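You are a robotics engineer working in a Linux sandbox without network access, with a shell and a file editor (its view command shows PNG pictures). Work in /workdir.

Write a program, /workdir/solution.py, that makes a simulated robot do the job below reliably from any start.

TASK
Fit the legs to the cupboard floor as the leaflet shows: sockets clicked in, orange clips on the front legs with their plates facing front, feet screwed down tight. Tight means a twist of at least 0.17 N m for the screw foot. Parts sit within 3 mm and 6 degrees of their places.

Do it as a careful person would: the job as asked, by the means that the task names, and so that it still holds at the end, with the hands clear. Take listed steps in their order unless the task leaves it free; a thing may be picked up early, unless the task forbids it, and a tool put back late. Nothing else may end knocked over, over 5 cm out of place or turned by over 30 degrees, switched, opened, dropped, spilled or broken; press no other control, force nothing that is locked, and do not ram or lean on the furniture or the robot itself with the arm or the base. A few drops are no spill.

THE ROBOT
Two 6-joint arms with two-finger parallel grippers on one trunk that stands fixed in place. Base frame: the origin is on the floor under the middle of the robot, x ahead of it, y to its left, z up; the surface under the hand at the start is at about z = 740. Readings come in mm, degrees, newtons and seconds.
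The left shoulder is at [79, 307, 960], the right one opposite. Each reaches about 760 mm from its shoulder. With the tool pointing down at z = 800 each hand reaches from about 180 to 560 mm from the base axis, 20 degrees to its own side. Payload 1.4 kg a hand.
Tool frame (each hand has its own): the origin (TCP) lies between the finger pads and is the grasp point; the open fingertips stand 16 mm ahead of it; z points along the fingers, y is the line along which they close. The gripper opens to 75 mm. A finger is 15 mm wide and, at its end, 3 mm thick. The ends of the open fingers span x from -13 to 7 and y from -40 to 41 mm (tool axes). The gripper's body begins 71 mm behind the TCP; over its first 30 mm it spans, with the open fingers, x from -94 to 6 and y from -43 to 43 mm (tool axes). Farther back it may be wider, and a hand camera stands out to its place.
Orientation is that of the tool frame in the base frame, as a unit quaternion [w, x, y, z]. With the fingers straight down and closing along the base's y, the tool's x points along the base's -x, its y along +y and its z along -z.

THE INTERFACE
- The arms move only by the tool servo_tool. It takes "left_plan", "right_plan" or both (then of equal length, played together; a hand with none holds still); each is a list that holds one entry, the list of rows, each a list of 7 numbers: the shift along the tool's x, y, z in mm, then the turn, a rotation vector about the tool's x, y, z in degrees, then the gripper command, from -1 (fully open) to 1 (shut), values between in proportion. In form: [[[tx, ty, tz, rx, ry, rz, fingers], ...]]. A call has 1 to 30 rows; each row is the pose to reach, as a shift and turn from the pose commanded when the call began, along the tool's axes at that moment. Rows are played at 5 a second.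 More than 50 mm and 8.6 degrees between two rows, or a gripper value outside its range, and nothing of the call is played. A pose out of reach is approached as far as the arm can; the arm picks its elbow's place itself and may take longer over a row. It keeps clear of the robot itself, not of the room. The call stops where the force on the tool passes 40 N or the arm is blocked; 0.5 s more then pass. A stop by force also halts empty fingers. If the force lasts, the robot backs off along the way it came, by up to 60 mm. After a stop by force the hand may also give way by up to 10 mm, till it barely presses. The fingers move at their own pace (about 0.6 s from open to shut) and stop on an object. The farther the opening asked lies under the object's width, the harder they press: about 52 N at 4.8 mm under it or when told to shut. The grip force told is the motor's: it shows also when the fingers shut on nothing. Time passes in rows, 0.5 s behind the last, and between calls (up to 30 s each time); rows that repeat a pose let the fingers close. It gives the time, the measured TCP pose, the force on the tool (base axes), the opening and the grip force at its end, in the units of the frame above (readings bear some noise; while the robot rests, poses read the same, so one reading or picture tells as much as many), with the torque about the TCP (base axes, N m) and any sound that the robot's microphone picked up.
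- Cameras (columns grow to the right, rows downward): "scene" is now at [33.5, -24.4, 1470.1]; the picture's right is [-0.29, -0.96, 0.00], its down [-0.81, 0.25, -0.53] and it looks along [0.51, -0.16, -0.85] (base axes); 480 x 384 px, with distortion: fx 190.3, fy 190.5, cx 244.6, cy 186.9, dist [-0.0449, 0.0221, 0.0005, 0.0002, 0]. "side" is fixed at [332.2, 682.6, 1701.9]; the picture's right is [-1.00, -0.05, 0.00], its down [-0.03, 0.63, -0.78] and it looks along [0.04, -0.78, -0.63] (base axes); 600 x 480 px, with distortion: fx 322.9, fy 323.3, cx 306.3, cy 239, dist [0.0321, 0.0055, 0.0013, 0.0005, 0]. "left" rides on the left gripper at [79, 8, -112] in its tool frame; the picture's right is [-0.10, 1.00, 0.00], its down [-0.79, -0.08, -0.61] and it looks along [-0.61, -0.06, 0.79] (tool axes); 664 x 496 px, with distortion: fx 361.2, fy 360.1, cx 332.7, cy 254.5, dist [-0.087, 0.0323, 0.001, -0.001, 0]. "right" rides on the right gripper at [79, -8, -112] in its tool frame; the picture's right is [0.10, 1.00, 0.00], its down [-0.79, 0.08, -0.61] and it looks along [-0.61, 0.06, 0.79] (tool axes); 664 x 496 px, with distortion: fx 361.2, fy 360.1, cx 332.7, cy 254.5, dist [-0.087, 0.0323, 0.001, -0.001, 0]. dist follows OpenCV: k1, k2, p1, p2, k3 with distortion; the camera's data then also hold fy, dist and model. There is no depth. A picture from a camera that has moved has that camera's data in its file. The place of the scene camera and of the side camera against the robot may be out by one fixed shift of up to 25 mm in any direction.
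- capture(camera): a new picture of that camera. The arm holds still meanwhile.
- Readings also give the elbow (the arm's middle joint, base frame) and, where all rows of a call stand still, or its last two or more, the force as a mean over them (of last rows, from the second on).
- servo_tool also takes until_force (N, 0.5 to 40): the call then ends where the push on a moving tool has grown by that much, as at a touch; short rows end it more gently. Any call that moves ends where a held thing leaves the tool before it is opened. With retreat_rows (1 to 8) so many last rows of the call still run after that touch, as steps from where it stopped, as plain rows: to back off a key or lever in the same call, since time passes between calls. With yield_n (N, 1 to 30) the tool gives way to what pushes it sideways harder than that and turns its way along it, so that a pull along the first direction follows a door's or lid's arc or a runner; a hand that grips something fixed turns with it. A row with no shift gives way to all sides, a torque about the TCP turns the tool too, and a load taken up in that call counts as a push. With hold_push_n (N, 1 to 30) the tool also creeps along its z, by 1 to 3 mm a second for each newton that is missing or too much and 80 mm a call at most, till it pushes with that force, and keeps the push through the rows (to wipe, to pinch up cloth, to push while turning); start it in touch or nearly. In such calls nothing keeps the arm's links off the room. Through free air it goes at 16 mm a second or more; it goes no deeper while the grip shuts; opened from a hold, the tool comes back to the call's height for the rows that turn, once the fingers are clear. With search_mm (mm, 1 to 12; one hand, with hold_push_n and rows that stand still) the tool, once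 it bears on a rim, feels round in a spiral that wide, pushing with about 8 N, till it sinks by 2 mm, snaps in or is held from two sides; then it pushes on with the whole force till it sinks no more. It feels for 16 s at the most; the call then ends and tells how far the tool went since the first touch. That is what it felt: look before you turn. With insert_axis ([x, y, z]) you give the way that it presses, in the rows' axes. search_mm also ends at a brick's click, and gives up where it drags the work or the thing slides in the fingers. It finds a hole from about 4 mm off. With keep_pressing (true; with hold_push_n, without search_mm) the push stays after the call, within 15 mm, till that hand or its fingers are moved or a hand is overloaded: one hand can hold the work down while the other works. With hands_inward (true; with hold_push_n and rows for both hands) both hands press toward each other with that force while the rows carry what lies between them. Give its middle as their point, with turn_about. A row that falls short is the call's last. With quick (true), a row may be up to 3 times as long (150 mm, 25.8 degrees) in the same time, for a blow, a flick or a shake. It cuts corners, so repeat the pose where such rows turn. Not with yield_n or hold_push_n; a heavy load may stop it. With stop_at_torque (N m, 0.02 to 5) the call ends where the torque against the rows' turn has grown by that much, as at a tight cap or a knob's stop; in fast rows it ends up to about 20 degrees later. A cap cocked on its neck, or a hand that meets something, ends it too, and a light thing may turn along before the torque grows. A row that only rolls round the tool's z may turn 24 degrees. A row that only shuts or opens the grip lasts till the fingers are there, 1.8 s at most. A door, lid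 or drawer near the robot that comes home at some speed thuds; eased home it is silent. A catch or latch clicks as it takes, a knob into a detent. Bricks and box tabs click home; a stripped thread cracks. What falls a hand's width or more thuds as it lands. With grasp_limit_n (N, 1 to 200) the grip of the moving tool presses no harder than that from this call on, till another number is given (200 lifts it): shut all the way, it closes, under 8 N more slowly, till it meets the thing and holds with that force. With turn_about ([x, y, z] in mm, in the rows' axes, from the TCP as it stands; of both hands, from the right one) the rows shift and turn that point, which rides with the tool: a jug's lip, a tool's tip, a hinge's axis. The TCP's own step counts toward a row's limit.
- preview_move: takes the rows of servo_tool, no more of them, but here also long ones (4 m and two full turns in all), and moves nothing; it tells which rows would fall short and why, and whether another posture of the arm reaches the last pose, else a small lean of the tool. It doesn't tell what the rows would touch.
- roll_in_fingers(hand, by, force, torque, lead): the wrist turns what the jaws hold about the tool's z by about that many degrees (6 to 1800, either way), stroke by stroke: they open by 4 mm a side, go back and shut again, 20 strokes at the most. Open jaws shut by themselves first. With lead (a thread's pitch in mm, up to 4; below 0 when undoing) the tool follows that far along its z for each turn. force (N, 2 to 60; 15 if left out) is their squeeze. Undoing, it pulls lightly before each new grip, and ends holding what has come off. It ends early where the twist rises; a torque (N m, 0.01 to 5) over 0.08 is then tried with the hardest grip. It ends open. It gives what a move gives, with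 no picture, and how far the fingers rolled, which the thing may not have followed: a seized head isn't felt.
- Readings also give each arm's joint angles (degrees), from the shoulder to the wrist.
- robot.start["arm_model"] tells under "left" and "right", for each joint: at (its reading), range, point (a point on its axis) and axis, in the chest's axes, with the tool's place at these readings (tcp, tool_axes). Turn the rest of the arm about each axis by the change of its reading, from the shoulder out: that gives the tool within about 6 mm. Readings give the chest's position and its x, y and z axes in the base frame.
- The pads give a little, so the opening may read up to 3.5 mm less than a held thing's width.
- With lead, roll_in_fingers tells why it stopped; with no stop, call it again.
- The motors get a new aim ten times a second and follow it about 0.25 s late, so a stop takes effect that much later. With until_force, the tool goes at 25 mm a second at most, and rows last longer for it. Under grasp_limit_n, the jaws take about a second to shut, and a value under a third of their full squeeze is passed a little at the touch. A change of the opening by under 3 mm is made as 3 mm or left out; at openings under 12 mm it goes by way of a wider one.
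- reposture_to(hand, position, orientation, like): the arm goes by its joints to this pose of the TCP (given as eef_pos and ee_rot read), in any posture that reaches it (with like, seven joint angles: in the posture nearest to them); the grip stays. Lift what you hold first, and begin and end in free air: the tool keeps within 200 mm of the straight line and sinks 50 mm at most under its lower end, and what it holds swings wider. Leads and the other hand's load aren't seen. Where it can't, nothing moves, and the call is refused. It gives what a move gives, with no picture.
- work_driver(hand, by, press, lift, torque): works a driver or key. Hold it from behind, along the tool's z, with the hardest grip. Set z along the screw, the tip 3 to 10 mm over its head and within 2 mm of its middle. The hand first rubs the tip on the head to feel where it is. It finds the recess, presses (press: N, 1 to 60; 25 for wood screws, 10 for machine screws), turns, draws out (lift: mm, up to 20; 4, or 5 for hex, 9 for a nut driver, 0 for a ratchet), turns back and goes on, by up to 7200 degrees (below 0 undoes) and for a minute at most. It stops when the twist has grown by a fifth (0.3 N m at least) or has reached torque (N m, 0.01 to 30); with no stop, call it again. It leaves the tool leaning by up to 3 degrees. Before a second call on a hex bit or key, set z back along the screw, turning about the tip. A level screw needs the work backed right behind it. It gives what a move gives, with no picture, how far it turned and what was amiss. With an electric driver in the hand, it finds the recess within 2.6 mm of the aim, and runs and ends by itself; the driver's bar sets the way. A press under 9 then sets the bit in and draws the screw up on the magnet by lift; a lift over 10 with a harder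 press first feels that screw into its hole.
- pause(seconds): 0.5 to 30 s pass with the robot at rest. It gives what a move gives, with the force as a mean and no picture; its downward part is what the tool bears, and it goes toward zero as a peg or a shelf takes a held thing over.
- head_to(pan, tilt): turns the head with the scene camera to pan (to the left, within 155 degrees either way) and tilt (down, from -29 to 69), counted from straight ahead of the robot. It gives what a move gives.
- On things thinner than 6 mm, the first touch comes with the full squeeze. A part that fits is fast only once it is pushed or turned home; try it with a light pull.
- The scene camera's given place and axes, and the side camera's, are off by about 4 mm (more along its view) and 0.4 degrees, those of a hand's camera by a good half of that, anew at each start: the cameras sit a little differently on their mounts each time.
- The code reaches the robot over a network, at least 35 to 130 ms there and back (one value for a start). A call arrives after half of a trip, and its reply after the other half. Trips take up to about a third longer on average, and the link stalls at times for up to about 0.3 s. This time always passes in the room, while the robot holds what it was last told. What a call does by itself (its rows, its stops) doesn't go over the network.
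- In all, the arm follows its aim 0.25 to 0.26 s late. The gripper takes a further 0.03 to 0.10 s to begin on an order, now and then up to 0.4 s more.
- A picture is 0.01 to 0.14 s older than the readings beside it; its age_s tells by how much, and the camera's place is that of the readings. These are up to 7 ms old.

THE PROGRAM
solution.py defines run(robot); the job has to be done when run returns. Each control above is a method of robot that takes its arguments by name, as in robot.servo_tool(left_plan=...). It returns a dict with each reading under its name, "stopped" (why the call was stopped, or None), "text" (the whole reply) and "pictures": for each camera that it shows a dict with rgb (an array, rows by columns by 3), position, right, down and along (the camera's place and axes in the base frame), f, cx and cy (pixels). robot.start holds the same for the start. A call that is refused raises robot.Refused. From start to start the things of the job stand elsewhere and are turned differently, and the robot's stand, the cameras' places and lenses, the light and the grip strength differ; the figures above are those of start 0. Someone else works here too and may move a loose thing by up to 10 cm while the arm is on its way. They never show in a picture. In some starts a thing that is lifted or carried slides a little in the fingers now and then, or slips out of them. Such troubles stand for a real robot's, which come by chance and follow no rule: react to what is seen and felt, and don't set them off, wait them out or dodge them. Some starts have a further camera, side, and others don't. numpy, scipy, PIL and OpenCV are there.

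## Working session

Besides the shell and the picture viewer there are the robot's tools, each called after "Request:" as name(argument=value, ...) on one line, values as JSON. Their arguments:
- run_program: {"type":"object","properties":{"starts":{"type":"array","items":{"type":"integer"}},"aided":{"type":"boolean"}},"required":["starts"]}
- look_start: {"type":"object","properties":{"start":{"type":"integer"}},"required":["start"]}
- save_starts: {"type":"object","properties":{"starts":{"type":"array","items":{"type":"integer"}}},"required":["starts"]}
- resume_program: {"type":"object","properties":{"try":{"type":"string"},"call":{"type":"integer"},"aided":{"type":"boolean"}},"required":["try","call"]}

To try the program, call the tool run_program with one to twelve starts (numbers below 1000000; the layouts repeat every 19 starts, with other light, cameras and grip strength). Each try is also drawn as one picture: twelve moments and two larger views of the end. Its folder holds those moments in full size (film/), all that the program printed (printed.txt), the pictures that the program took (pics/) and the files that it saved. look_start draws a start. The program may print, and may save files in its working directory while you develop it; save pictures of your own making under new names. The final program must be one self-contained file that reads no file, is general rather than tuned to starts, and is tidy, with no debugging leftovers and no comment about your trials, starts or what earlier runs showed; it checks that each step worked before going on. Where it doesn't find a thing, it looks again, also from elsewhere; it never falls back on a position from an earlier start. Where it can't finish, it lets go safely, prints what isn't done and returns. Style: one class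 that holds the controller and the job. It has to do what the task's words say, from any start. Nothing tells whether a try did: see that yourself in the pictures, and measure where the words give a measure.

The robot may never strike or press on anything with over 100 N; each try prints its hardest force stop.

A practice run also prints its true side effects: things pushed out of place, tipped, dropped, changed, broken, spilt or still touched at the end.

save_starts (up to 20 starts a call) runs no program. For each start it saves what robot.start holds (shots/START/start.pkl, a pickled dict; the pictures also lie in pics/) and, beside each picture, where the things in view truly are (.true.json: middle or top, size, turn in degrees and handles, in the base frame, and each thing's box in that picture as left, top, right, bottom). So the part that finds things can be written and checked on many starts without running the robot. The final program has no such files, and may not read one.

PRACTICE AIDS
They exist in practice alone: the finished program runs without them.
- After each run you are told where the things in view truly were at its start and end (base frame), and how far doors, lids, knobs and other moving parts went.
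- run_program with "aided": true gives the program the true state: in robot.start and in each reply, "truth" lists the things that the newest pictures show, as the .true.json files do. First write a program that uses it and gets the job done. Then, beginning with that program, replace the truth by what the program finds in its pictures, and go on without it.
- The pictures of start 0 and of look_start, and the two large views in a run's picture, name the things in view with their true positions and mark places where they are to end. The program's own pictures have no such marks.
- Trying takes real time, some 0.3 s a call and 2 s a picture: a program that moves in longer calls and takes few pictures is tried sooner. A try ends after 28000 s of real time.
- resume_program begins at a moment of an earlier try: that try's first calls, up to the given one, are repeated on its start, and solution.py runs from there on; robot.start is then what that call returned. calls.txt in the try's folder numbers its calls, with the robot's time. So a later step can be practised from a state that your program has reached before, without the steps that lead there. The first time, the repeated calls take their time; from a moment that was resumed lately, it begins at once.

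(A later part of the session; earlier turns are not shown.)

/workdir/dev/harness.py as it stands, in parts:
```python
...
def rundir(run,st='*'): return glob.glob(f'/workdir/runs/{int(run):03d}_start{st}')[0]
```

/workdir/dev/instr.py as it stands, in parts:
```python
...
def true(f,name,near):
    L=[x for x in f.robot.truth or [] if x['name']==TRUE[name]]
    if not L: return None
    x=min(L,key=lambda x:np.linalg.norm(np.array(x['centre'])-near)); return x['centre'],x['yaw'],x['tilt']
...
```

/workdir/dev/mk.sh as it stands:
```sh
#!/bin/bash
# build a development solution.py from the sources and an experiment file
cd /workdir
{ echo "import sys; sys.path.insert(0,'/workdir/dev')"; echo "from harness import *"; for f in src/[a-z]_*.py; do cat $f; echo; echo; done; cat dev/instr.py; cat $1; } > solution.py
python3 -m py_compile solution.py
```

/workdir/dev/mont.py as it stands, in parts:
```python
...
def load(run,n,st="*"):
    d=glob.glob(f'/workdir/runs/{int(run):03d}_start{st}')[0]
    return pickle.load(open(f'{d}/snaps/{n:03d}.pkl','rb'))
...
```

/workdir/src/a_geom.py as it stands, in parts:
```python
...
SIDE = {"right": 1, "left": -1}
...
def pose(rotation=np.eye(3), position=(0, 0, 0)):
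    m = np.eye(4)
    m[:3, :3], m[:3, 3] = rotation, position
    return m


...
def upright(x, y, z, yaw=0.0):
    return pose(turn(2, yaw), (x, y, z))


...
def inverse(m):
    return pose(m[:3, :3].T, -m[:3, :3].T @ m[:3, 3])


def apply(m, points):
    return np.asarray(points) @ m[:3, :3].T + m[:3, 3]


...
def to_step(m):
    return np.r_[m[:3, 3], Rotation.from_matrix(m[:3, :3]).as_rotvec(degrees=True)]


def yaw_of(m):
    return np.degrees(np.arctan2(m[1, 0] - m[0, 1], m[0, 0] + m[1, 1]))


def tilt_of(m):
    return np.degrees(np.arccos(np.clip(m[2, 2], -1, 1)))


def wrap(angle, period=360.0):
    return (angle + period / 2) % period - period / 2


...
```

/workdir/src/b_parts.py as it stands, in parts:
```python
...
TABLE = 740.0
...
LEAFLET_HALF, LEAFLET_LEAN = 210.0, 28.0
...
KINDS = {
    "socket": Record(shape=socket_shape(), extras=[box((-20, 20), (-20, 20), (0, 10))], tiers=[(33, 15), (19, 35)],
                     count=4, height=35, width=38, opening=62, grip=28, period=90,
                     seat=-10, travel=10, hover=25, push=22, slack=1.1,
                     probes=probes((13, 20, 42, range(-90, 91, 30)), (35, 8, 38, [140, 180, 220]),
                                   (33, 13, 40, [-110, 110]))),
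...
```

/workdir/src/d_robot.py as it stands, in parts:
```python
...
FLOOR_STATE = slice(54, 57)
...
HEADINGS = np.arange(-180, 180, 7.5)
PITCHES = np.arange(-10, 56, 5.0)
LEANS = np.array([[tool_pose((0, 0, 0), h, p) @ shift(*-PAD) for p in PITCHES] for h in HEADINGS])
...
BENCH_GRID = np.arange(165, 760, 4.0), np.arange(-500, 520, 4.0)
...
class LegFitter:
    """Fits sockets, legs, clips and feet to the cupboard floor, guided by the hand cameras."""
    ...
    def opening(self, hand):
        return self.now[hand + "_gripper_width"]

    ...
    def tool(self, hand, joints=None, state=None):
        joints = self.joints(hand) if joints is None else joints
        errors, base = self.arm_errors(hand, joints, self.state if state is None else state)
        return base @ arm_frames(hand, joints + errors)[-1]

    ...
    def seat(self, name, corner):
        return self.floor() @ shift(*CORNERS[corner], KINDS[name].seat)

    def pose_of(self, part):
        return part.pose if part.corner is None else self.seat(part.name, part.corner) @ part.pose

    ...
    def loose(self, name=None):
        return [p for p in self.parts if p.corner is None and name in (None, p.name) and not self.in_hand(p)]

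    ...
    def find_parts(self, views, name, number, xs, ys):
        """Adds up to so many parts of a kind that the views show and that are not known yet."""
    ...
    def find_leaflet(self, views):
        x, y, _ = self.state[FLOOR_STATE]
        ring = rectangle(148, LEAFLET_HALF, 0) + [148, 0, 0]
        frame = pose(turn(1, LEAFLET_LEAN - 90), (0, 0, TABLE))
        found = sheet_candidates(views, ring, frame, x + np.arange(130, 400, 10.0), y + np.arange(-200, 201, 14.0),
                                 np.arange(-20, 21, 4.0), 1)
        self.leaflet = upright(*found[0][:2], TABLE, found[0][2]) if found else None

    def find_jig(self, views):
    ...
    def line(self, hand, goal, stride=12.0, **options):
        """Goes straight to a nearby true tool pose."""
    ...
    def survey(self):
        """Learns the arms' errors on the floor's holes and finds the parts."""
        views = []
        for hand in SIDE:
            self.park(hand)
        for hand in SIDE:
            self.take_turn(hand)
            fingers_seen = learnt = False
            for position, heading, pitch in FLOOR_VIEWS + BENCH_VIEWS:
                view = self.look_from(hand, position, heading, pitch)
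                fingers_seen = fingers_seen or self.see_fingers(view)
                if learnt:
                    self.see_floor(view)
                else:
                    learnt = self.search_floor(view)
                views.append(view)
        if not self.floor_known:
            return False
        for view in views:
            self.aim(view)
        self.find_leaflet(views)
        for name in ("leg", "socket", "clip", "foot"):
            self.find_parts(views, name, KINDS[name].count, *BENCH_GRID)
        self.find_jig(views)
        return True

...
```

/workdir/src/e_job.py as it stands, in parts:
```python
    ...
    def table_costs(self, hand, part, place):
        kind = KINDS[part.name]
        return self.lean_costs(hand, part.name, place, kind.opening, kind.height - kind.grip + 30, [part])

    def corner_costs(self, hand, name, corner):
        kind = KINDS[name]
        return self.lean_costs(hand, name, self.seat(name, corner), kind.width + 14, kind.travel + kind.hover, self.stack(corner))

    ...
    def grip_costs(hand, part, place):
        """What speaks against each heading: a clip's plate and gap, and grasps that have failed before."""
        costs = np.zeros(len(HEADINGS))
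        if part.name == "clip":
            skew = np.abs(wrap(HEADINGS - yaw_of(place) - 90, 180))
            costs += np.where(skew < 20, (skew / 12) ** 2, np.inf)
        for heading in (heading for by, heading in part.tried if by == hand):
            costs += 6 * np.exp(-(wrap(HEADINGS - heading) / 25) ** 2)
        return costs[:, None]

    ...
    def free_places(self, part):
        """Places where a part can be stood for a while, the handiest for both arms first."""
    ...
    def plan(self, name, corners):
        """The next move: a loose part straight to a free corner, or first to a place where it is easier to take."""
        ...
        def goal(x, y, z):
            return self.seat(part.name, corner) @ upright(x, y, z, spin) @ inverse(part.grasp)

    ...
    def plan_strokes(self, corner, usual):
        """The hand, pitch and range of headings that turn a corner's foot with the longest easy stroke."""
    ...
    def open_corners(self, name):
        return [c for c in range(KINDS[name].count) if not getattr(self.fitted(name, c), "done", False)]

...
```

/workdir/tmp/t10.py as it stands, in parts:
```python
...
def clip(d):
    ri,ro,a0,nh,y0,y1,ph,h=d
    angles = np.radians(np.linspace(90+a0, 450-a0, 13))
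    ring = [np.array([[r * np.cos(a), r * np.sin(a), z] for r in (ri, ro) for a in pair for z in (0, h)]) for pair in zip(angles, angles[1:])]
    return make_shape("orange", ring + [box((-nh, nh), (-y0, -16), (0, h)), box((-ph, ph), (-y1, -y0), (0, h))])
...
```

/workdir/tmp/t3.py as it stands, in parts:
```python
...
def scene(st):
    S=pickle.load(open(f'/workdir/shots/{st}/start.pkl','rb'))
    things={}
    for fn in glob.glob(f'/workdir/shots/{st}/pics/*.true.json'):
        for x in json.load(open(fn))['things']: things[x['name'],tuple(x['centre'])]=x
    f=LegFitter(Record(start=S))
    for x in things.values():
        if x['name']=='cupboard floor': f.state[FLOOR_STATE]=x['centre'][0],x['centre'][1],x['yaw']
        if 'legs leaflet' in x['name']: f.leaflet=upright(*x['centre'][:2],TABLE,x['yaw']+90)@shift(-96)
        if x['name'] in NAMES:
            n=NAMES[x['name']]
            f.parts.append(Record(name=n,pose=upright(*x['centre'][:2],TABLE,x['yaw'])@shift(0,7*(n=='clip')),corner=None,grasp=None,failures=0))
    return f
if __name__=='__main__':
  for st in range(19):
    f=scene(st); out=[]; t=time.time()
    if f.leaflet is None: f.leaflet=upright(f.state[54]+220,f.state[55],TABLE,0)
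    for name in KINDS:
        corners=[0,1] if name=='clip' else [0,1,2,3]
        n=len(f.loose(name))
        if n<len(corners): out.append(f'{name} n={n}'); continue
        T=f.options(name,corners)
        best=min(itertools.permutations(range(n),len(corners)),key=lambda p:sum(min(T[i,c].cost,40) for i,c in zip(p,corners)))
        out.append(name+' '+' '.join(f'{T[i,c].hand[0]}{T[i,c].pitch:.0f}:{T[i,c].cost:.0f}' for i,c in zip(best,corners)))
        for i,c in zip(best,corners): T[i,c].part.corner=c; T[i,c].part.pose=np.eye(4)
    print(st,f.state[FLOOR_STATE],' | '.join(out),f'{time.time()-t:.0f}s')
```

```bash
cd /workdir; python3 - <<'EOF'
s=open('tmp/t3.py').read()
s=s[:s.index("if __name__")].replace("failures=0","done=False,tried=[]")+'''if __name__=='__main__':
  for st in map(int,sys.argv[1:]):
    f=scene(st); out=[]; t=time.time()
    if f.leaflet is None: f.leaflet=upright(f.state[54]+220,f.state[55],TABLE,0)
    for name in KINDS:
        o=name[0]+':'
        for k in range(9):
            if not f.loose(name): break
            try: w=f.plan(name,f.open_corners(name))
            except Setback as e: o+=' FAIL'; break
            o+=f' {w.hand[0]}{w.pitch:.0f}>{w.corner}({w.cost:.0f})'
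            if w.corner is None: w.part.pose=w.place
            else:
                w.part.corner=w.corner; w.part.pose=np.eye(4); w.part.done=True
                if name=='foot': p=f.plan_strokes(w.corner,w.hand); o+=f'[{p.hand[0]}{p.pitch:.0f} {p.start-p.end:.0f}]'
        out.append(o)
    print(st,f.state[FLOOR_STATE].round(),' | '.join(out),f'{time.time()-t:.0f}s',flush=True)
'''
open('tmp/t3.py','w').write(s)
EOF
(OMP_NUM_THREADS=1 python3 tmp/t3.py 0 1 2 3 4 5 6 7 8 > tmp/o1.txt 2>&1 & OMP_NUM_THREADS=1 python3 tmp/t3.py 9 10 11 12 13 14 15 16 17 18 > tmp/o2.txt 2>&1; wait); cat tmp/o1.txt tmp/o2.txt
```

```text
0 [ 453. -126.   -9.] s: r25>3(2) r20>1(1) l20>2(1) l30>0(2) | l: r30>3(2) r20>1(1) r20>2(1) r15>0(2) | c: r20>0(1) r20>1(3) | f: l20>2(1)[l5 150] r30>1(2)[r15 150] l30>0(2)[r0 150] l55>3(9)[r40 112] 6s
1 [356.  87. -13.] s: l20>3(1) l20>1(1) l10>2(2) l-10>0(8) | l: r25>2(2) r20>1(1) l20>3(1) r5>0(3) | c: r20>1(2) r0>0(4) | f: l20>3(1)[l5 150] l25>1(2)[l15 150] l15>0(1)[l0 150] l-10>2(8)[l0 150] 9s
2 [ 327. -108.  -86.] s: l15>0(1) l20>2(1) r20>3(1) r-10>1(13) | l: r25>2(1) r20>3(1) r15>0(1) r5>1(3) | c: r10>0(2) r-10>1(14) | f: l20>2(1)[l5 150] r30>3(2)[r0 150] l40>1(4)[r0 150] l-10>0(14)[l0 150] 9s
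3 [ 356. -118.  -88.] s: r15>1(2) l20>0(1) l20>2(1) r20>3(1) | l: r20>3(1) r25>2(1) r15>1(2) r15>0(1) | c: r10>0(2) r0>1(3) | f: l25>2(1)[l15 150] l20>0(1)[l0 150] r25>3(2)[r0 150] l55>1(10)[r0 150] 8s
4 [345.  35. -90.] s: l25>3(1) l20>1(1) l15>2(2) l-10>0(12) | l: r20>0(1) r20>3(1) l25>2(2) r5>1(2) | c: r10>1(2) r10>0(4) | f: l20>1(1)[l5 150] l25>3(2)[r5 150] l20>2(1)[l0 150] l-10>0(15)[l0 150] 9s
5 [345. -15. -90.] s: l20>1(1) l25>3(2) l15>2(2) l-10>0(8) | l: r20>0(1) r20>3(1) l25>2(2) r5>1(3) | c: r10>1(3) r10>0(3) | f: l20>1(1)[r0 150] l20>2(1)[l5 150] l30>3(2)[r0 150] l-10>0(15)[l0 150] 9s
6 [406.  30. -85.] s: l20>2(1) l20>1(1) l30>3(2) l15>0(2) | l: r20>1(1) l30>2(2) r30>0(2) r30>3(3) | c: r15>1(1) r20>0(2) | f: l20>2(1)[l5 150] l25>1(1)[r0 150] l15>0(2)[l0 150] l40>3(4)[r20 142] 7s
7 [327.  40. -87.] s: l20>3(1) l20>1(1) l15>2(2) l-10>0(12) | l: r20>0(1) r20>3(1) l25>2(1) r5>1(3) | c: r10>1(2) r10>0(3) | f: l20>1(1)[l0 150] l20>2(1)[l0 150] l15>0(3)[l0 150] l45>3(6)[r5 150] 9s
8 [300.  40. -87.] s: l-10>1(5) l25>2(1) l30>3(2) l-10>0(8) | l: r20>3(1) l20>2(1) r5>1(3) FAIL | c: r10>1(2) FAIL | f: l20>1(1)[l0 142] l25>3(1)[r0 150] l20>2(1)[l0 150] l-10>0(15)[l0 150] 11s
9 [440. -52. -88.] s: l25>2(1) l20>0(1) r25>3(1) l25>1(2) | l: r25>3(1) r15>1(1) r30>2(2) r15>0(2) | c: r20>1(1) r20>0(2) | f: l25>2(2)[l25 128] l15>0(2)[l0 150] r30>3(2)[r15 150] l35>1(3)[r0 150] 7s
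10 [417.  19. -91.] s: l20>1(1) l20>2(1) l15>0(2) FAIL | l: r15>1(1) r25>0(2) l25>2(2) r30>3(2) | c: r15>1(1) r20>0(3) | f: l25>2(1)[l10 150] l20>1(1)[r0 150] l15>0(2)[l0 150] l35>3(3)[r15 142] 8s
11 [453.  26.   7.] s: l15>2(1) l25>3(1) l20>0(1) r30>1(2) | l: r30>1(2) r20>0(1) r20>2(1) l25>3(2) | c: r15>0(2) r40>1(7) | f: l25>3(1)[l25 128] l15>2(2)[l0 150] l25>0(2)[l10 150] l40>1(4)[r45 112] 6s
12 [445. -69. -90.] s: l25>2(1) r15>1(1) r20>3(1) l20>0(1) | l: r20>3(1) r20>0(1) r30>2(3) r5>1(3) | c: r20>0(2) r15>1(2) | f: l25>2(2)[l35 120] l20>0(1)[l0 150] r30>3(2)[r10 150] l35>1(3)[r0 150] 8s
13 [429. -76. -92.] s: l25>2(1) l20>0(1) r25>3(2) r20>1(2) | l: r20>3(1) r30>2(2) r5>1(2) r5>0(3) | c: r20>0(2) r0>1(3) | f: l25>2(2)[l30 120] l20>0(1)[l0 150] l30>1(2)[r0 150] r30>3(2)[r5 150] 8s
14 [367.  -9. -84.] s: l20>2(1) l20>1(1) r25>3(2) l-10>0(12) | l: r20>3(2) r30>2(2) r5>1(2) r0>0(7) | c: r15>1(1) FAIL | f: l20>2(1)[l5 150] l20>1(2)[r0 150] l35>3(3)[r5 150] l-10>0(14)[l0 150] 11s
15 [420.  -8. -89.] s: l20>2(1) l15>0(1) l25>1(2) r25>3(2) | l: r25>3(1) r15>1(1) r20>0(1) l30>2(2) | c: r20>1(1) r20>0(2) | f: l25>1(1)[r0 150] l20>2(2)[l10 150] l15>0(2)[l0 150] l40>3(4)[r10 150] 8s
16 [480.  24. -93.] s: l25>2(1) l20>1(1) l15>0(1) l40>3(4) | l: r20>1(1) r30>3(2) l30>2(2) r30>0(2) | c: r20>1(1) r35>0(4) | f: l25>2(2)[l35 128] l20>1(2)[r0 150] l15>0(2)[l0 150] l45>3(4)[r35 120] 6s
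17 [319.  -8. -85.] s: l20>1(1) l15>2(1) r25>3(2) l-10>0(12) | l: r20>3(1) r15>0(2) r25>2(2) r5>1(3) | c: r10>0(2) r0>1(3) | f: l20>2(1)[l0 150] l25>1(1)[l5 150] l-5>0(4)[l0 150] FAIL 10s
18 [487. -20. -88.] s: l25>2(2) l20>0(1) r30>3(3) l25>1(2) | l: r25>3(2) r20>1(1) l35>2(3) r30>0(2) | c: r15>1(2) r25>0(2) | f: l30>2(2)[l40 120] l20>0(1)[l0 150] l30>1(2)[r0 150] r50>3(6)[r40 128] 6s
```

```bash
cd /workdir; cat > tmp/t12.py <<'EOF'
import sys; sys.argv=sys.argv[:1]
exec(open('/workdir/tmp/t3.py').read())
for st,name in [(8,'leg'),(8,'clip'),(10,'socket'),(14,'clip'),(17,'foot')]:
    f=scene(st); print(st,name,f.state[FLOOR_STATE])
    for p in f.loose(name):
        print('  ',p.pose[:2,3].round(),round(yaw_of(p.pose)),[(h,(f.table_costs(h,p,p.pose)+f.grip_costs(h,p,p.pose)).min().round(1)) for h in SIDE])
    for c in range(KINDS[name].count): print('   corner',c,f.seat(name,c)[:2,3].round(),[(h,f.corner_costs(h,name,c).min().round(1)) for h in SIDE])
xs=[]
for st in range(19):
    f=scene(st); xs+=[(round(p.pose[0,3]),round(p.pose[1,3]),p.name,st) for p in f.parts]
print(sorted(xs)[:14]); print(sorted(xs)[-10:]); print(sorted(xs,key=lambda x:x[1])[:5],sorted(xs,key=lambda x:x[1])[-5:])
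EOF
python3 tmp/t12.py
```

```text
8 leg [300.  40. -87.]
   [ 215. -224.] -80 [('right', np.float64(1.7)), ('left', np.float64(6.7))]
   [ 253. -159.] -80 [('right', np.float64(1.0)), ('left', np.float64(0.7))]
   [ 404. -149.] -89 [('right', np.float64(0.5)), ('left', np.float64(1.2))]
   [ 588. -132.] -13 [('right', np.float64(1.0)), ('left', np.float64(3.9))]
   corner 0 [220. 141.] [('right', np.float64(1.2)), ('left', np.float64(1.0))]
   corner 1 [231. -69.] [('right', np.float64(0.7)), ('left', np.float64(0.8))]
   corner 2 [379. 149.] [('right', np.float64(1.0)), ('left', np.float64(0.6))]
   corner 3 [390. -60.] [('right', np.float64(0.6)), ('left', np.float64(0.7))]
8 clip [300.  40. -87.]
   [ 303. -230.] -99 [('right', np.float64(1.1)), ('left', np.float64(inf))]
   [ 500. -188.] -145 [('right', np.float64(0.9)), ('left', np.float64(8.8))]
   corner 0 [220. 141.] [('right', np.float64(1.8)), ('left', np.float64(1.0))]
   corner 1 [231. -69.] [('right', np.float64(0.9)), ('left', np.float64(1.1))]
10 socket [417.  19. -91.]
   [293. 237.] -97 [('right', np.float64(1.3)), ('left', np.float64(1.0))]
   [411. 247.] -103 [('right', np.float64(2.5)), ('left', np.float64(0.5))]
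   [493. 241.] -112 [('right', np.float64(11.3)), ('left', np.float64(0.5))]
   [663. 189.] -105 [('right', np.float64(inf)), ('left', np.float64(1.7))]
   corner 0 [344. 125.] [('right', np.float64(0.6)), ('left', np.float64(0.6))]
   corner 1 [340. -85.] [('right', np.float64(0.5)), ('left', np.float64(0.6))]
   corner 2 [504. 123.] [('right', np.float64(1.7)), ('left', np.float64(0.6))]
   corner 3 [500. -87.] [('right', np.float64(0.6)), ('left', np.float64(1.3))]
14 clip [367.  -9. -84.]
   [ 230. -315.] -73 [('right', np.float64(inf)), ('left', np.float64(inf))]
   [ 410. -247.] -148 [('right', np.float64(2.9)), ('left', np.float64(5.0))]
   corner 0 [281.  88.] [('right', np.float64(0.7)), ('left', np.float64(0.6))]
   corner 1 [ 303. -121.] [('right', np.float64(0.7)), ('left', np.float64(0.7))]
17 foot [319.  -8. -85.]
   [244. 289.] 130 [('right', np.float64(8.0)), ('left', np.float64(2.1))]
   [379. 306.] 178 [('right', np.float64(5.9)), ('left', np.float64(0.6))]
   [584. 209.] -117 [('right', np.float64(inf)), ('left', np.float64(0.7))]
   [593. 350.] -127 [('right', np.float64(inf)), ('left', np.float64(0.7))]
   corner 0 [235.  90.] [('right', np.float64(0.7)), ('left', np.float64(0.7))]
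   corner 1 [ 253. -119.] [('right', np.float64(0.7)), ('left', np.float64(0.7))]
   corner 2 [395. 104.] [('right', np.float64(0.9)), ('left', np.float64(0.6))]
   corner 3 [ 413. -105.] [('right', np.float64(0.7)), ('left', np.float64(1.0))]
[(178, 315, 'foot', 8), (181, -178, 'leg', 14), (181, 341, 'foot', 4), (193, -142, 'leg', 1), (201, 301, 'foot', 5), (202, -270, 'leg', 5), (203, 259, 'socket', 7), (204, -326, 'leg', 2), (208, 260, 'socket', 4), (209, 304, 'foot', 14), (210, 216, 'foot', 2), (214, 133, 'socket', 2), (215, -224, 'leg', 8), (215, 198, 'socket', 14)]
[(637, 354, 'foot', 16), (641, 234, 'foot', 12), (658, 257, 'socket', 16), (663, 189, 'socket', 10), (666, 223, 'foot', 9), (670, 330, 'foot', 10), (672, 277, 'foot', 11), (680, 139, 'foot', 3), (687, 404, 'foot', 6), (692, 97, 'foot', 0)]
[(447, -423, 'clip', 0), (248, -410, 'clip', 2), (370, -406, 'clip', 0), (423, -404, 'clip', 2), (382, -397, 'clip', 3)] [(687, 404, 'foot', 6), (526, 420, 'foot', 6), (508, 426, 'foot', 8), (463, 431, 'foot', 7), (467, 439, 'foot', 4)]
```

```bash
cd /workdir; cat > tmp/t12.py <<'EOF'
import sys; sys.argv=sys.argv[:1]
src=open('/workdir/tmp/t3.py').read(); exec(src)
for st,fail in [(8,'leg'),(10,'socket'),(14,'clip'),(17,'foot')]:
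    f=scene(st)
    if f.leaflet is None: f.leaflet=upright(f.state[54]+220,f.state[55],TABLE,0)
    for name in KINDS:
        try:
            while f.loose(name):
                w=f.plan(name,f.open_corners(name))
                if w.corner is None: w.part.pose=w.place
                else: w.part.corner=w.corner; w.part.pose=np.eye(4); w.part.done=True
        except Setback: break
    p=f.loose(name)[0]; c=f.open_corners(name)[0]
    print(st,name,p.pose[:2,3],c,[(h,(f.table_costs(h,p,p.pose)+f.grip_costs(h,p,p.pose)).min().round(1).item(),f.corner_costs(h,name,c).min().round(1).item()) for h in SIDE])
    print([q[:3,3].round().tolist() for q in f.free_places(p)])
EOF
python3 tmp/t12.py
```

```text
8 leg [ 588. -132.] 0 [('right', inf, 1.2), ('left', inf, 1.0)]
[[305.0, 40.0, 758.0], [302.0, 90.0, 758.0], [308.0, -10.0, 758.0], [240.0, -160.0, 740.0], [360.0, -160.0, 740.0], [400.0, -200.0, 740.0], [280.0, 240.0, 740.0], [360.0, 240.0, 740.0], [320.0, 280.0, 740.0], [400.0, -280.0, 740.0]]
10 socket [663. 189.] 3 [('right', inf, 0.6), ('left', inf, 1.3)]
[[422.0, 19.0, 758.0], [423.0, 69.0, 758.0], [421.0, -31.0, 758.0], [240.0, 0.0, 740.0], [240.0, 80.0, 740.0], [240.0, 160.0, 740.0], [280.0, 240.0, 740.0], [360.0, 240.0, 740.0], [440.0, 240.0, 740.0], [280.0, -280.0, 740.0]]
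14 clip [ 229.7 -315. ] 0 [('right', inf, 0.7), ('left', inf, 0.6)]
[[372.0, -8.0, 758.0], [367.0, 41.0, 758.0], [377.0, -58.0, 758.0], [280.0, 200.0, 740.0], [360.0, 200.0, 740.0], [280.0, -240.0, 740.0], [440.0, -200.0, 740.0], [440.0, 200.0, 740.0], [360.0, -240.0, 740.0], [400.0, 240.0, 740.0]]
17 foot [584. 209.] 3 [('right', inf, 0.7), ('left', inf, 1.0)]
[[280.0, 200.0, 740.0], [360.0, 200.0, 740.0], [400.0, -200.0, 740.0], [280.0, -240.0, 740.0], [320.0, 240.0, 740.0], [440.0, 200.0, 740.0], [240.0, 240.0, 740.0], [360.0, -240.0, 740.0], [400.0, 240.0, 740.0], [440.0, -240.0, 740.0]]
```

```bash
cd /workdir; python3 - <<'EOF'
def sub(fn,a,b):
    s=open(fn).read(); assert s.count(a)==1,(fn,a,s.count(a)); open(fn,'w').write(s.replace(a,b))
D='/workdir/src/d_robot.py';E='/workdir/src/e_job.py'
sub(D,'PITCHES = np.arange(-10, 56, 5.0)','PITCHES = np.arange(-25, 56, 5.0)')
sub(E,'np.where(skew < 20, (skew / 12) ** 2, np.inf)','np.where(skew < 33, (skew / 12) ** 2, np.inf)')
sub(D,'''                                 np.arange(-20, 21, 4.0), 1)
        self.leaflet = upright(*found[0][:2], TABLE, found[0][2]) if found else None
''','''                                 np.arange(-20, 21, 4.0), 4)
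        places = np.array([p.pose[:3, 3] for p in self.parts]).reshape(-1, 3)
        for x, y, yaw in found:
            behind, across, _ = apply(inverse(upright(x, y, TABLE, yaw)), places).T
            if not np.any((behind > 0) & (np.abs(across) < LEAFLET_HALF)):
                self.leaflet = upright(x, y, TABLE, yaw)
                return
''')
sub(D,'''        self.find_leaflet(views)
        for name in ("leg", "socket", "clip", "foot"):
            self.find_parts(views, name, KINDS[name].count, *BENCH_GRID)
''','''        for name in ("leg", "socket", "clip", "foot"):
            self.find_parts(views, name, KINDS[name].count, *BENCH_GRID)
        self.find_leaflet(views)
''')
EOF
sed -i 's/if f.leaflet is None: f.leaflet=.*/pass/' tmp/t3.py
(OMP_NUM_THREADS=1 python3 tmp/t3.py 2 8 10 > tmp/o1.txt 2>&1 & OMP_NUM_THREADS=1 python3 tmp/t3.py 14 17 4 > tmp/o2.txt 2>&1; wait); cat tmp/o1.txt tmp/o2.txt; grep -h "leaflet" runs/0*/log.txt | cut -c1-250; python3 - <<'EOF'
import json,glob
for st in range(19):
    T={}
    for fn in glob.glob(f'/workdir/shots/{st}/pics/*.true.json'):
        for x in json.load(open(fn))['things']:
            if 'leaflet' in x['name'] or 'floor' in x['name']: T[x['name']]=(x['centre'][:2],x['yaw'])
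    print(st,T)
EOF
```

```text
2 [ 327. -108.  -86.] s: l25>1(2) l20>2(1) r20>3(1) l-15>0(6) | l: r25>2(1) r20>3(1) r15>0(1) r5>1(3) | c: r10>0(2) r-15>1(7) | f: l20>2(1)[l5 150] l30>1(2)[r0 150] r30>3(2)[r0 150] l-15>0(8)[l0 150] 10s
8 [300.  40. -87.] s: l-10>1(5) l20>2(1) l20>3(1) l-15>0(6) | l: r15>0(2) l20>2(1) r25>3(2) r5>1(3) | c: r10>0(3) r10>1(2) | f: l20>1(1)[l0 142] l25>3(1)[r0 150] l20>2(1)[l0 150] l-20>0(9)[l0 150] 10s
10 [417.  19. -91.] s: l15>0(1) l20>1(1) r30>3(2) l35>2(3) | l: r15>1(1) r25>0(2) l25>2(2) r30>3(2) | c: r15>1(1) r20>0(3) | f: l25>2(1)[l10 150] l20>1(1)[r0 150] l15>0(2)[l0 150] l35>3(3)[r15 142] 7s
14 [367.  -9. -84.] s: l20>2(1) l20>1(1) r25>3(2) l-15>0(6) | l: r20>3(2) r30>2(2) r5>1(2) r0>0(7) | c: r10>0(2) r-20>1(12) | f: l20>2(1)[l5 150] l20>1(2)[r0 150] l30>3(2)[r5 150] l-20>0(8)[l0 150] 10s
17 [319.  -8. -85.] s: l20>1(1) l15>2(1) r25>3(2) l-15>0(6) | l: r20>3(1) r15>0(2) r25>2(2) r5>1(3) | c: r10>0(2) r0>1(3) | f: l25>1(1)[l5 150] l20>2(1)[l0 150] l30>3(2)[r0 150] l-5>0(4)[l0 150] 10s
4 [345.  35. -90.] s: l25>3(1) l20>1(1) l15>2(2) l-20>0(8) | l: r20>0(1) r20>3(1) l25>2(2) r5>1(2) | c: r10>1(2) r10>0(4) | f: l20>1(1)[l5 150] l25>3(1)[r5 150] l20>2(1)[l0 150] l-20>0(9)[l0 150] 10s
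leaflet (array([749.9,  -6.8, 740. ]), np.float64(-98.0)) [] 0.5s
leaflet (array([739.5,  -1.9, 740. ]), np.float64(-94.0)) [] 0.5s
leaflet (array([741.1,  -0.7, 740. ]), np.float64(-94.0)) [] 0.6s
leaflet (array([741.6,  -1.2, 740. ]), np.float64(-94.0)) [] 0.6s
leaflet (array([776.9,  -5.6, 740. ]), np.float64(-94.0)) [] 0.6s
0 {'cupboard floor': ([453.0, -126.0], -9.0)}
1 {'cupboard floor': ([356.0, 87.0], -13.0), 'cupboard legs leaflet': ([693.0, 113.0], -85.0)}
2 {'cupboard floor': ([327.0, -108.0], -86.0)}
3 {'cupboard floor': ([356.0, -118.0], -88.0)}
4 {'cupboard floor': ([345.0, 35.0], -90.0)}
5 {'cupboard floor': ([345.0, -15.0], -90.0), 'cupboard legs leaflet': ([639.0, -70.0], -89.0)}
6 {'cupboard floor': ([406.0, 30.0], -85.0)}
7 {'cupboard floor': ([327.0, 40.0], -87.0)}
8 {'cupboard floor': ([300.0, 40.0], -87.0)}
9 {'cupboard floor': ([440.0, -52.0], -88.0)}
10 {'cupboard floor': ([417.0, 19.0], -91.0)}
11 {'cupboard floor': ([453.0, 26.0], 7.0)}
12 {'cupboard floor': ([445.0, -69.0], -90.0)}
13 {'cupboard floor': ([429.0, -76.0], -92.0)}
14 {'cupboard floor': ([367.0, -9.0], -84.0)}
15 {'cupboard floor': ([420.0, -8.0], -89.0)}
16 {'cupboard floor': ([480.0, 24.0], -93.0)}
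17 {'cupboard floor': ([319.0, -8.0], -85.0)}
18 {'cupboard floor': ([487.0, -20.0], -88.0)}
```

```bash
cd /workdir; ls runs/011_start13 | grep -v "png$" | head -20; tail -c 600 runs/011_start13/printed.txt; tail -5 runs/011_start13/calls.txt; cat > dev/instr.py <<'EOF'
# logging of the perception steps (development only)
_mv=make_view
def make_view(p):
    v=_mv(p); v.rgb=np.asarray(p['rgb'],np.uint8); return v
def _wrap(name,after,before=None):
    f=getattr(LegFitter,name)
    def g(self,*a,**k):
        if before: before(self,*a,**k)
        t=time.process_time()
        try: r=f(self,*a,**k)
        except Setback as e:
            if name in('fit_next','free_hands'): log('SETBACK',e,'#',N(self),'p',self.robot.pics,self.now['clock'])
            raise
        if after: after(self,r,time.process_time()-t,*a,**k)
        return r
    setattr(LegFitter,name,g)
N=lambda s: s.robot.n+getattr(s.robot,'base',0)
def _meas(s,r,t,view,shape,*a,**k):
    log(f'   measure p{s.robot.pics} {view.hand[0]} sup {r.support:.2f} n {r.count} surprise {r.surprise:.1f}',r.x)
_wrap('measure',_meas)
_wrap('find_parts',lambda s,r,t,views,name,*a: log('FOUND',name,[(p.pose[:2,3].round().tolist(),round(yaw_of(p.pose)),round(float(p.support),2)) for p in r],f'{t:.1f}s'))
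_wrap('find_leaflet',lambda s,r,t,*a: log('leaflet',None if s.leaflet is None else (apply(s.leaflet,[96,0,0]),round(yaw_of(s.leaflet)-90)),f'{t:.1f}s'))
_wrap('travel',lambda s,r,t,hand,goal: r or log('TRAVEL FAILED',hand,goal[:3,3],s.tool(hand)[:3,3],'#',N(s)))
_wrap('survey',lambda s,r,t: log('survey',r,'floor',s.state[FLOOR_STATE],'jig',s.jig and np.round(s.jig),'\n',s.state[:21],'\n',s.state[27:48],f'{t:.1f}s'))
def checkpoint(f,*a):
    d={k:v for k,v in f.__dict__.items() if k not in('robot','now')}
    pickle.dump(d,open(f'ck{N(f)}.pkl','wb')); log('CHECKPOINT',N(f),f.now['clock'],*a)
def resume(robot,run,st,n):
    f=LegFitter.__new__(LegFitter); f.robot=Rec(robot); f.robot.base=n; f.now=dict(robot.start); f.__dict__.update(pickle.load(open(rundir(run,st)+f'/ck{n}.pkl','rb'))); return f
_wrap('fit_next',None,checkpoint)
TRUE={'socket':'leg socket','leg':'cabinet leg','clip':'plinth clip','foot':'screw foot','floor':'cupboard floor'}
def true(f,name,near):
    L=[x for x in f.robot.truth or [] if x['name']==TRUE[name]]
    if not L: return None
    x=min(L,key=lambda x:np.linalg.norm(np.array(x['centre'])-near)); return x['centre'],x['yaw'],x['tilt']
def save(view,fit,name,sc=2):
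    if not hasattr(fit,'pixels'): return
    lo=np.maximum(fit.pixels.min(0).astype(int)-25,0);hi=fit.pixels.max(0).astype(int)+25
    a=view.rgb[lo[1]:hi[1],lo[0]:hi[0]].astype(np.float32);a=np.clip((a/np.percentile(a,99))**0.6*235,0,255).astype(np.uint8)
    if max(a.shape)>330: sc=1
    a=cv2.resize(a,None,fx=sc,fy=sc,interpolation=cv2.INTER_CUBIC)
    for p,n,o in zip(fit.pixels,fit.normals,fit.on_edge):
        q=((p-lo+.5)*sc-.5);cv2.line(a,tuple(np.rint(q).astype(int)),tuple(np.rint(q+n*2).astype(int)),(0,255,0) if o else (255,0,0),1)
    os.makedirs('ov',exist_ok=True); Image.fromarray(a[::-1,::-1]).save('ov/'+name+'.jpg',quality=88)
_fit=fit_shape; FITS=[]
def fit_shape(*a,**k):
    FITS.append(_fit(*a,**k)); del FITS[:-40]; return FITS[-1]
def _clear(*a,**k): FITS.clear()
def _best():
    b=FITS[0]
    for f in FITS[1:]:
        if f.support>b.support+.08: b=f
    return b
def _held(s,r,t,view,*a):
    fit=_best(); log(f'   held p{s.robot.pics} {r} sup {fit.support:.2f}/{len(FITS)} n {fit.count}',fit.x); save(view,fit,f'{s.robot.pics}held')
_wrap('see_held',_held,_clear)
def _insp(s,r,t,view,part):
    fit=_best(); P=s.pose_of(part); log(f'  INSPECT p{s.robot.pics} {part.name} {part.corner} {r} sup {fit.support:.2f} n {fit.count}',fit.x,f'z {part.pose[2,3]:.1f} yaw {yaw_of(part.pose):.1f}','true',true(s,part.name,P[:3,3]),(true(s,'floor',P[:3,3]) or [0,0])[1]); save(view,fit,f'{s.robot.pics}insp')
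_wrap('inspect',_insp,_clear)
_wrap('see_floor',lambda s,r,t,view: (r and FITS[-1].support>.85) or save(view,_best(),f'{s.robot.pics}floor'),_clear)
def _loc(s,r,t,view,name,guess,mask,reach,*a,**k):
    if reach>10:
        log(f'   locate p{s.robot.pics} {name} sup {r.support:.2f} n {r.count}',(r.pose-guess)[:3,3],round(wrap(yaw_of(r.pose)-yaw_of(guess),KINDS[name].period or 1),1),'true',true(s,name,guess[:3,3])); save(view,r,f'{s.robot.pics}loc')
_wrap('locate',_loc)
def _rel(s,hand):
    p=s.held[hand]
    if p is None: return ''
    P=s.tool(hand)@p.grasp; c=min(range(4),key=lambda c:np.linalg.norm((s.seat(p.name,c)-P)[:2,3])); e=inverse(s.seat(p.name,c))@P
    return f'rel {e[:3,3]} yaw {wrap(yaw_of(e),KINDS[p.name].period or 1):.1f} tilt {tilt_of(e):.1f}'
def _settle(s,r,t,hand,goal,*a,**k):
    here=s.tool(hand); log('   settle',r,(here-goal)[:3,3],to_step(inverse(goal)@here)[3:],_rel(s,hand),'#',N(s))
_wrap('settle',_settle)
_wrap('line',lambda s,r,t,hand,goal,*a,**k: 'until_force' in k and log('  PUSH',k['until_force'],_rel(s,hand),s.now.get('heard'),'#',N(s)))
_wrap('plan',lambda s,r,t,*a: log('PLAN',r.part.name,r.part.pose[:2,3],r.hand,r.heading,r.pitch,'->',r.corner,f'cost {r.cost:.1f} {t:.1f}s'))
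_wrap('plan_strokes',lambda s,r,t,*a: log('STROKES',a,r.hand,r.pitch,r.start,r.end))
_wrap('pick',lambda s,r,t,hand,part,*a: log('PICKED',hand,part.name,'w',s.opening(hand),'#',N(s),s.now['clock']))
_wrap('screw',lambda s,r,t,part,*a: log('SCREWED',part.corner,[(n,true(s,n,s.pose_of(part)[:3,3])) for n in('foot','leg','clip','floor')]))
def go(f):
    try: f.run()
    except Exception: log('CRASH',traceback.format_exc()); print('CRASH',traceback.format_exc()[-600:])
    log('END',f.now['clock'],N(f),f.robot.pics,'cpu',round(time.process_time()))
EOF
cat > dev/x6.py <<'EOF'
def run(robot):
    go(LegFitter(Rec(robot)))
EOF
dev/mk.sh dev/x6.py
```

```text
calls.pkl
calls.txt
ck107.pkl
ck112.pkl
ck130.pkl
ck132.pkl
ck46.pkl
ck62.pkl
ck67.pkl
ck85.pkl
ck94.pkl
film
log.txt
pics
printed.txt
solution.py
128 188.0 s capture
129 188.9 s servo_tool
130 189.7 s servo_tool
131 192.1 s servo_tool
132 192.1 s capture
```

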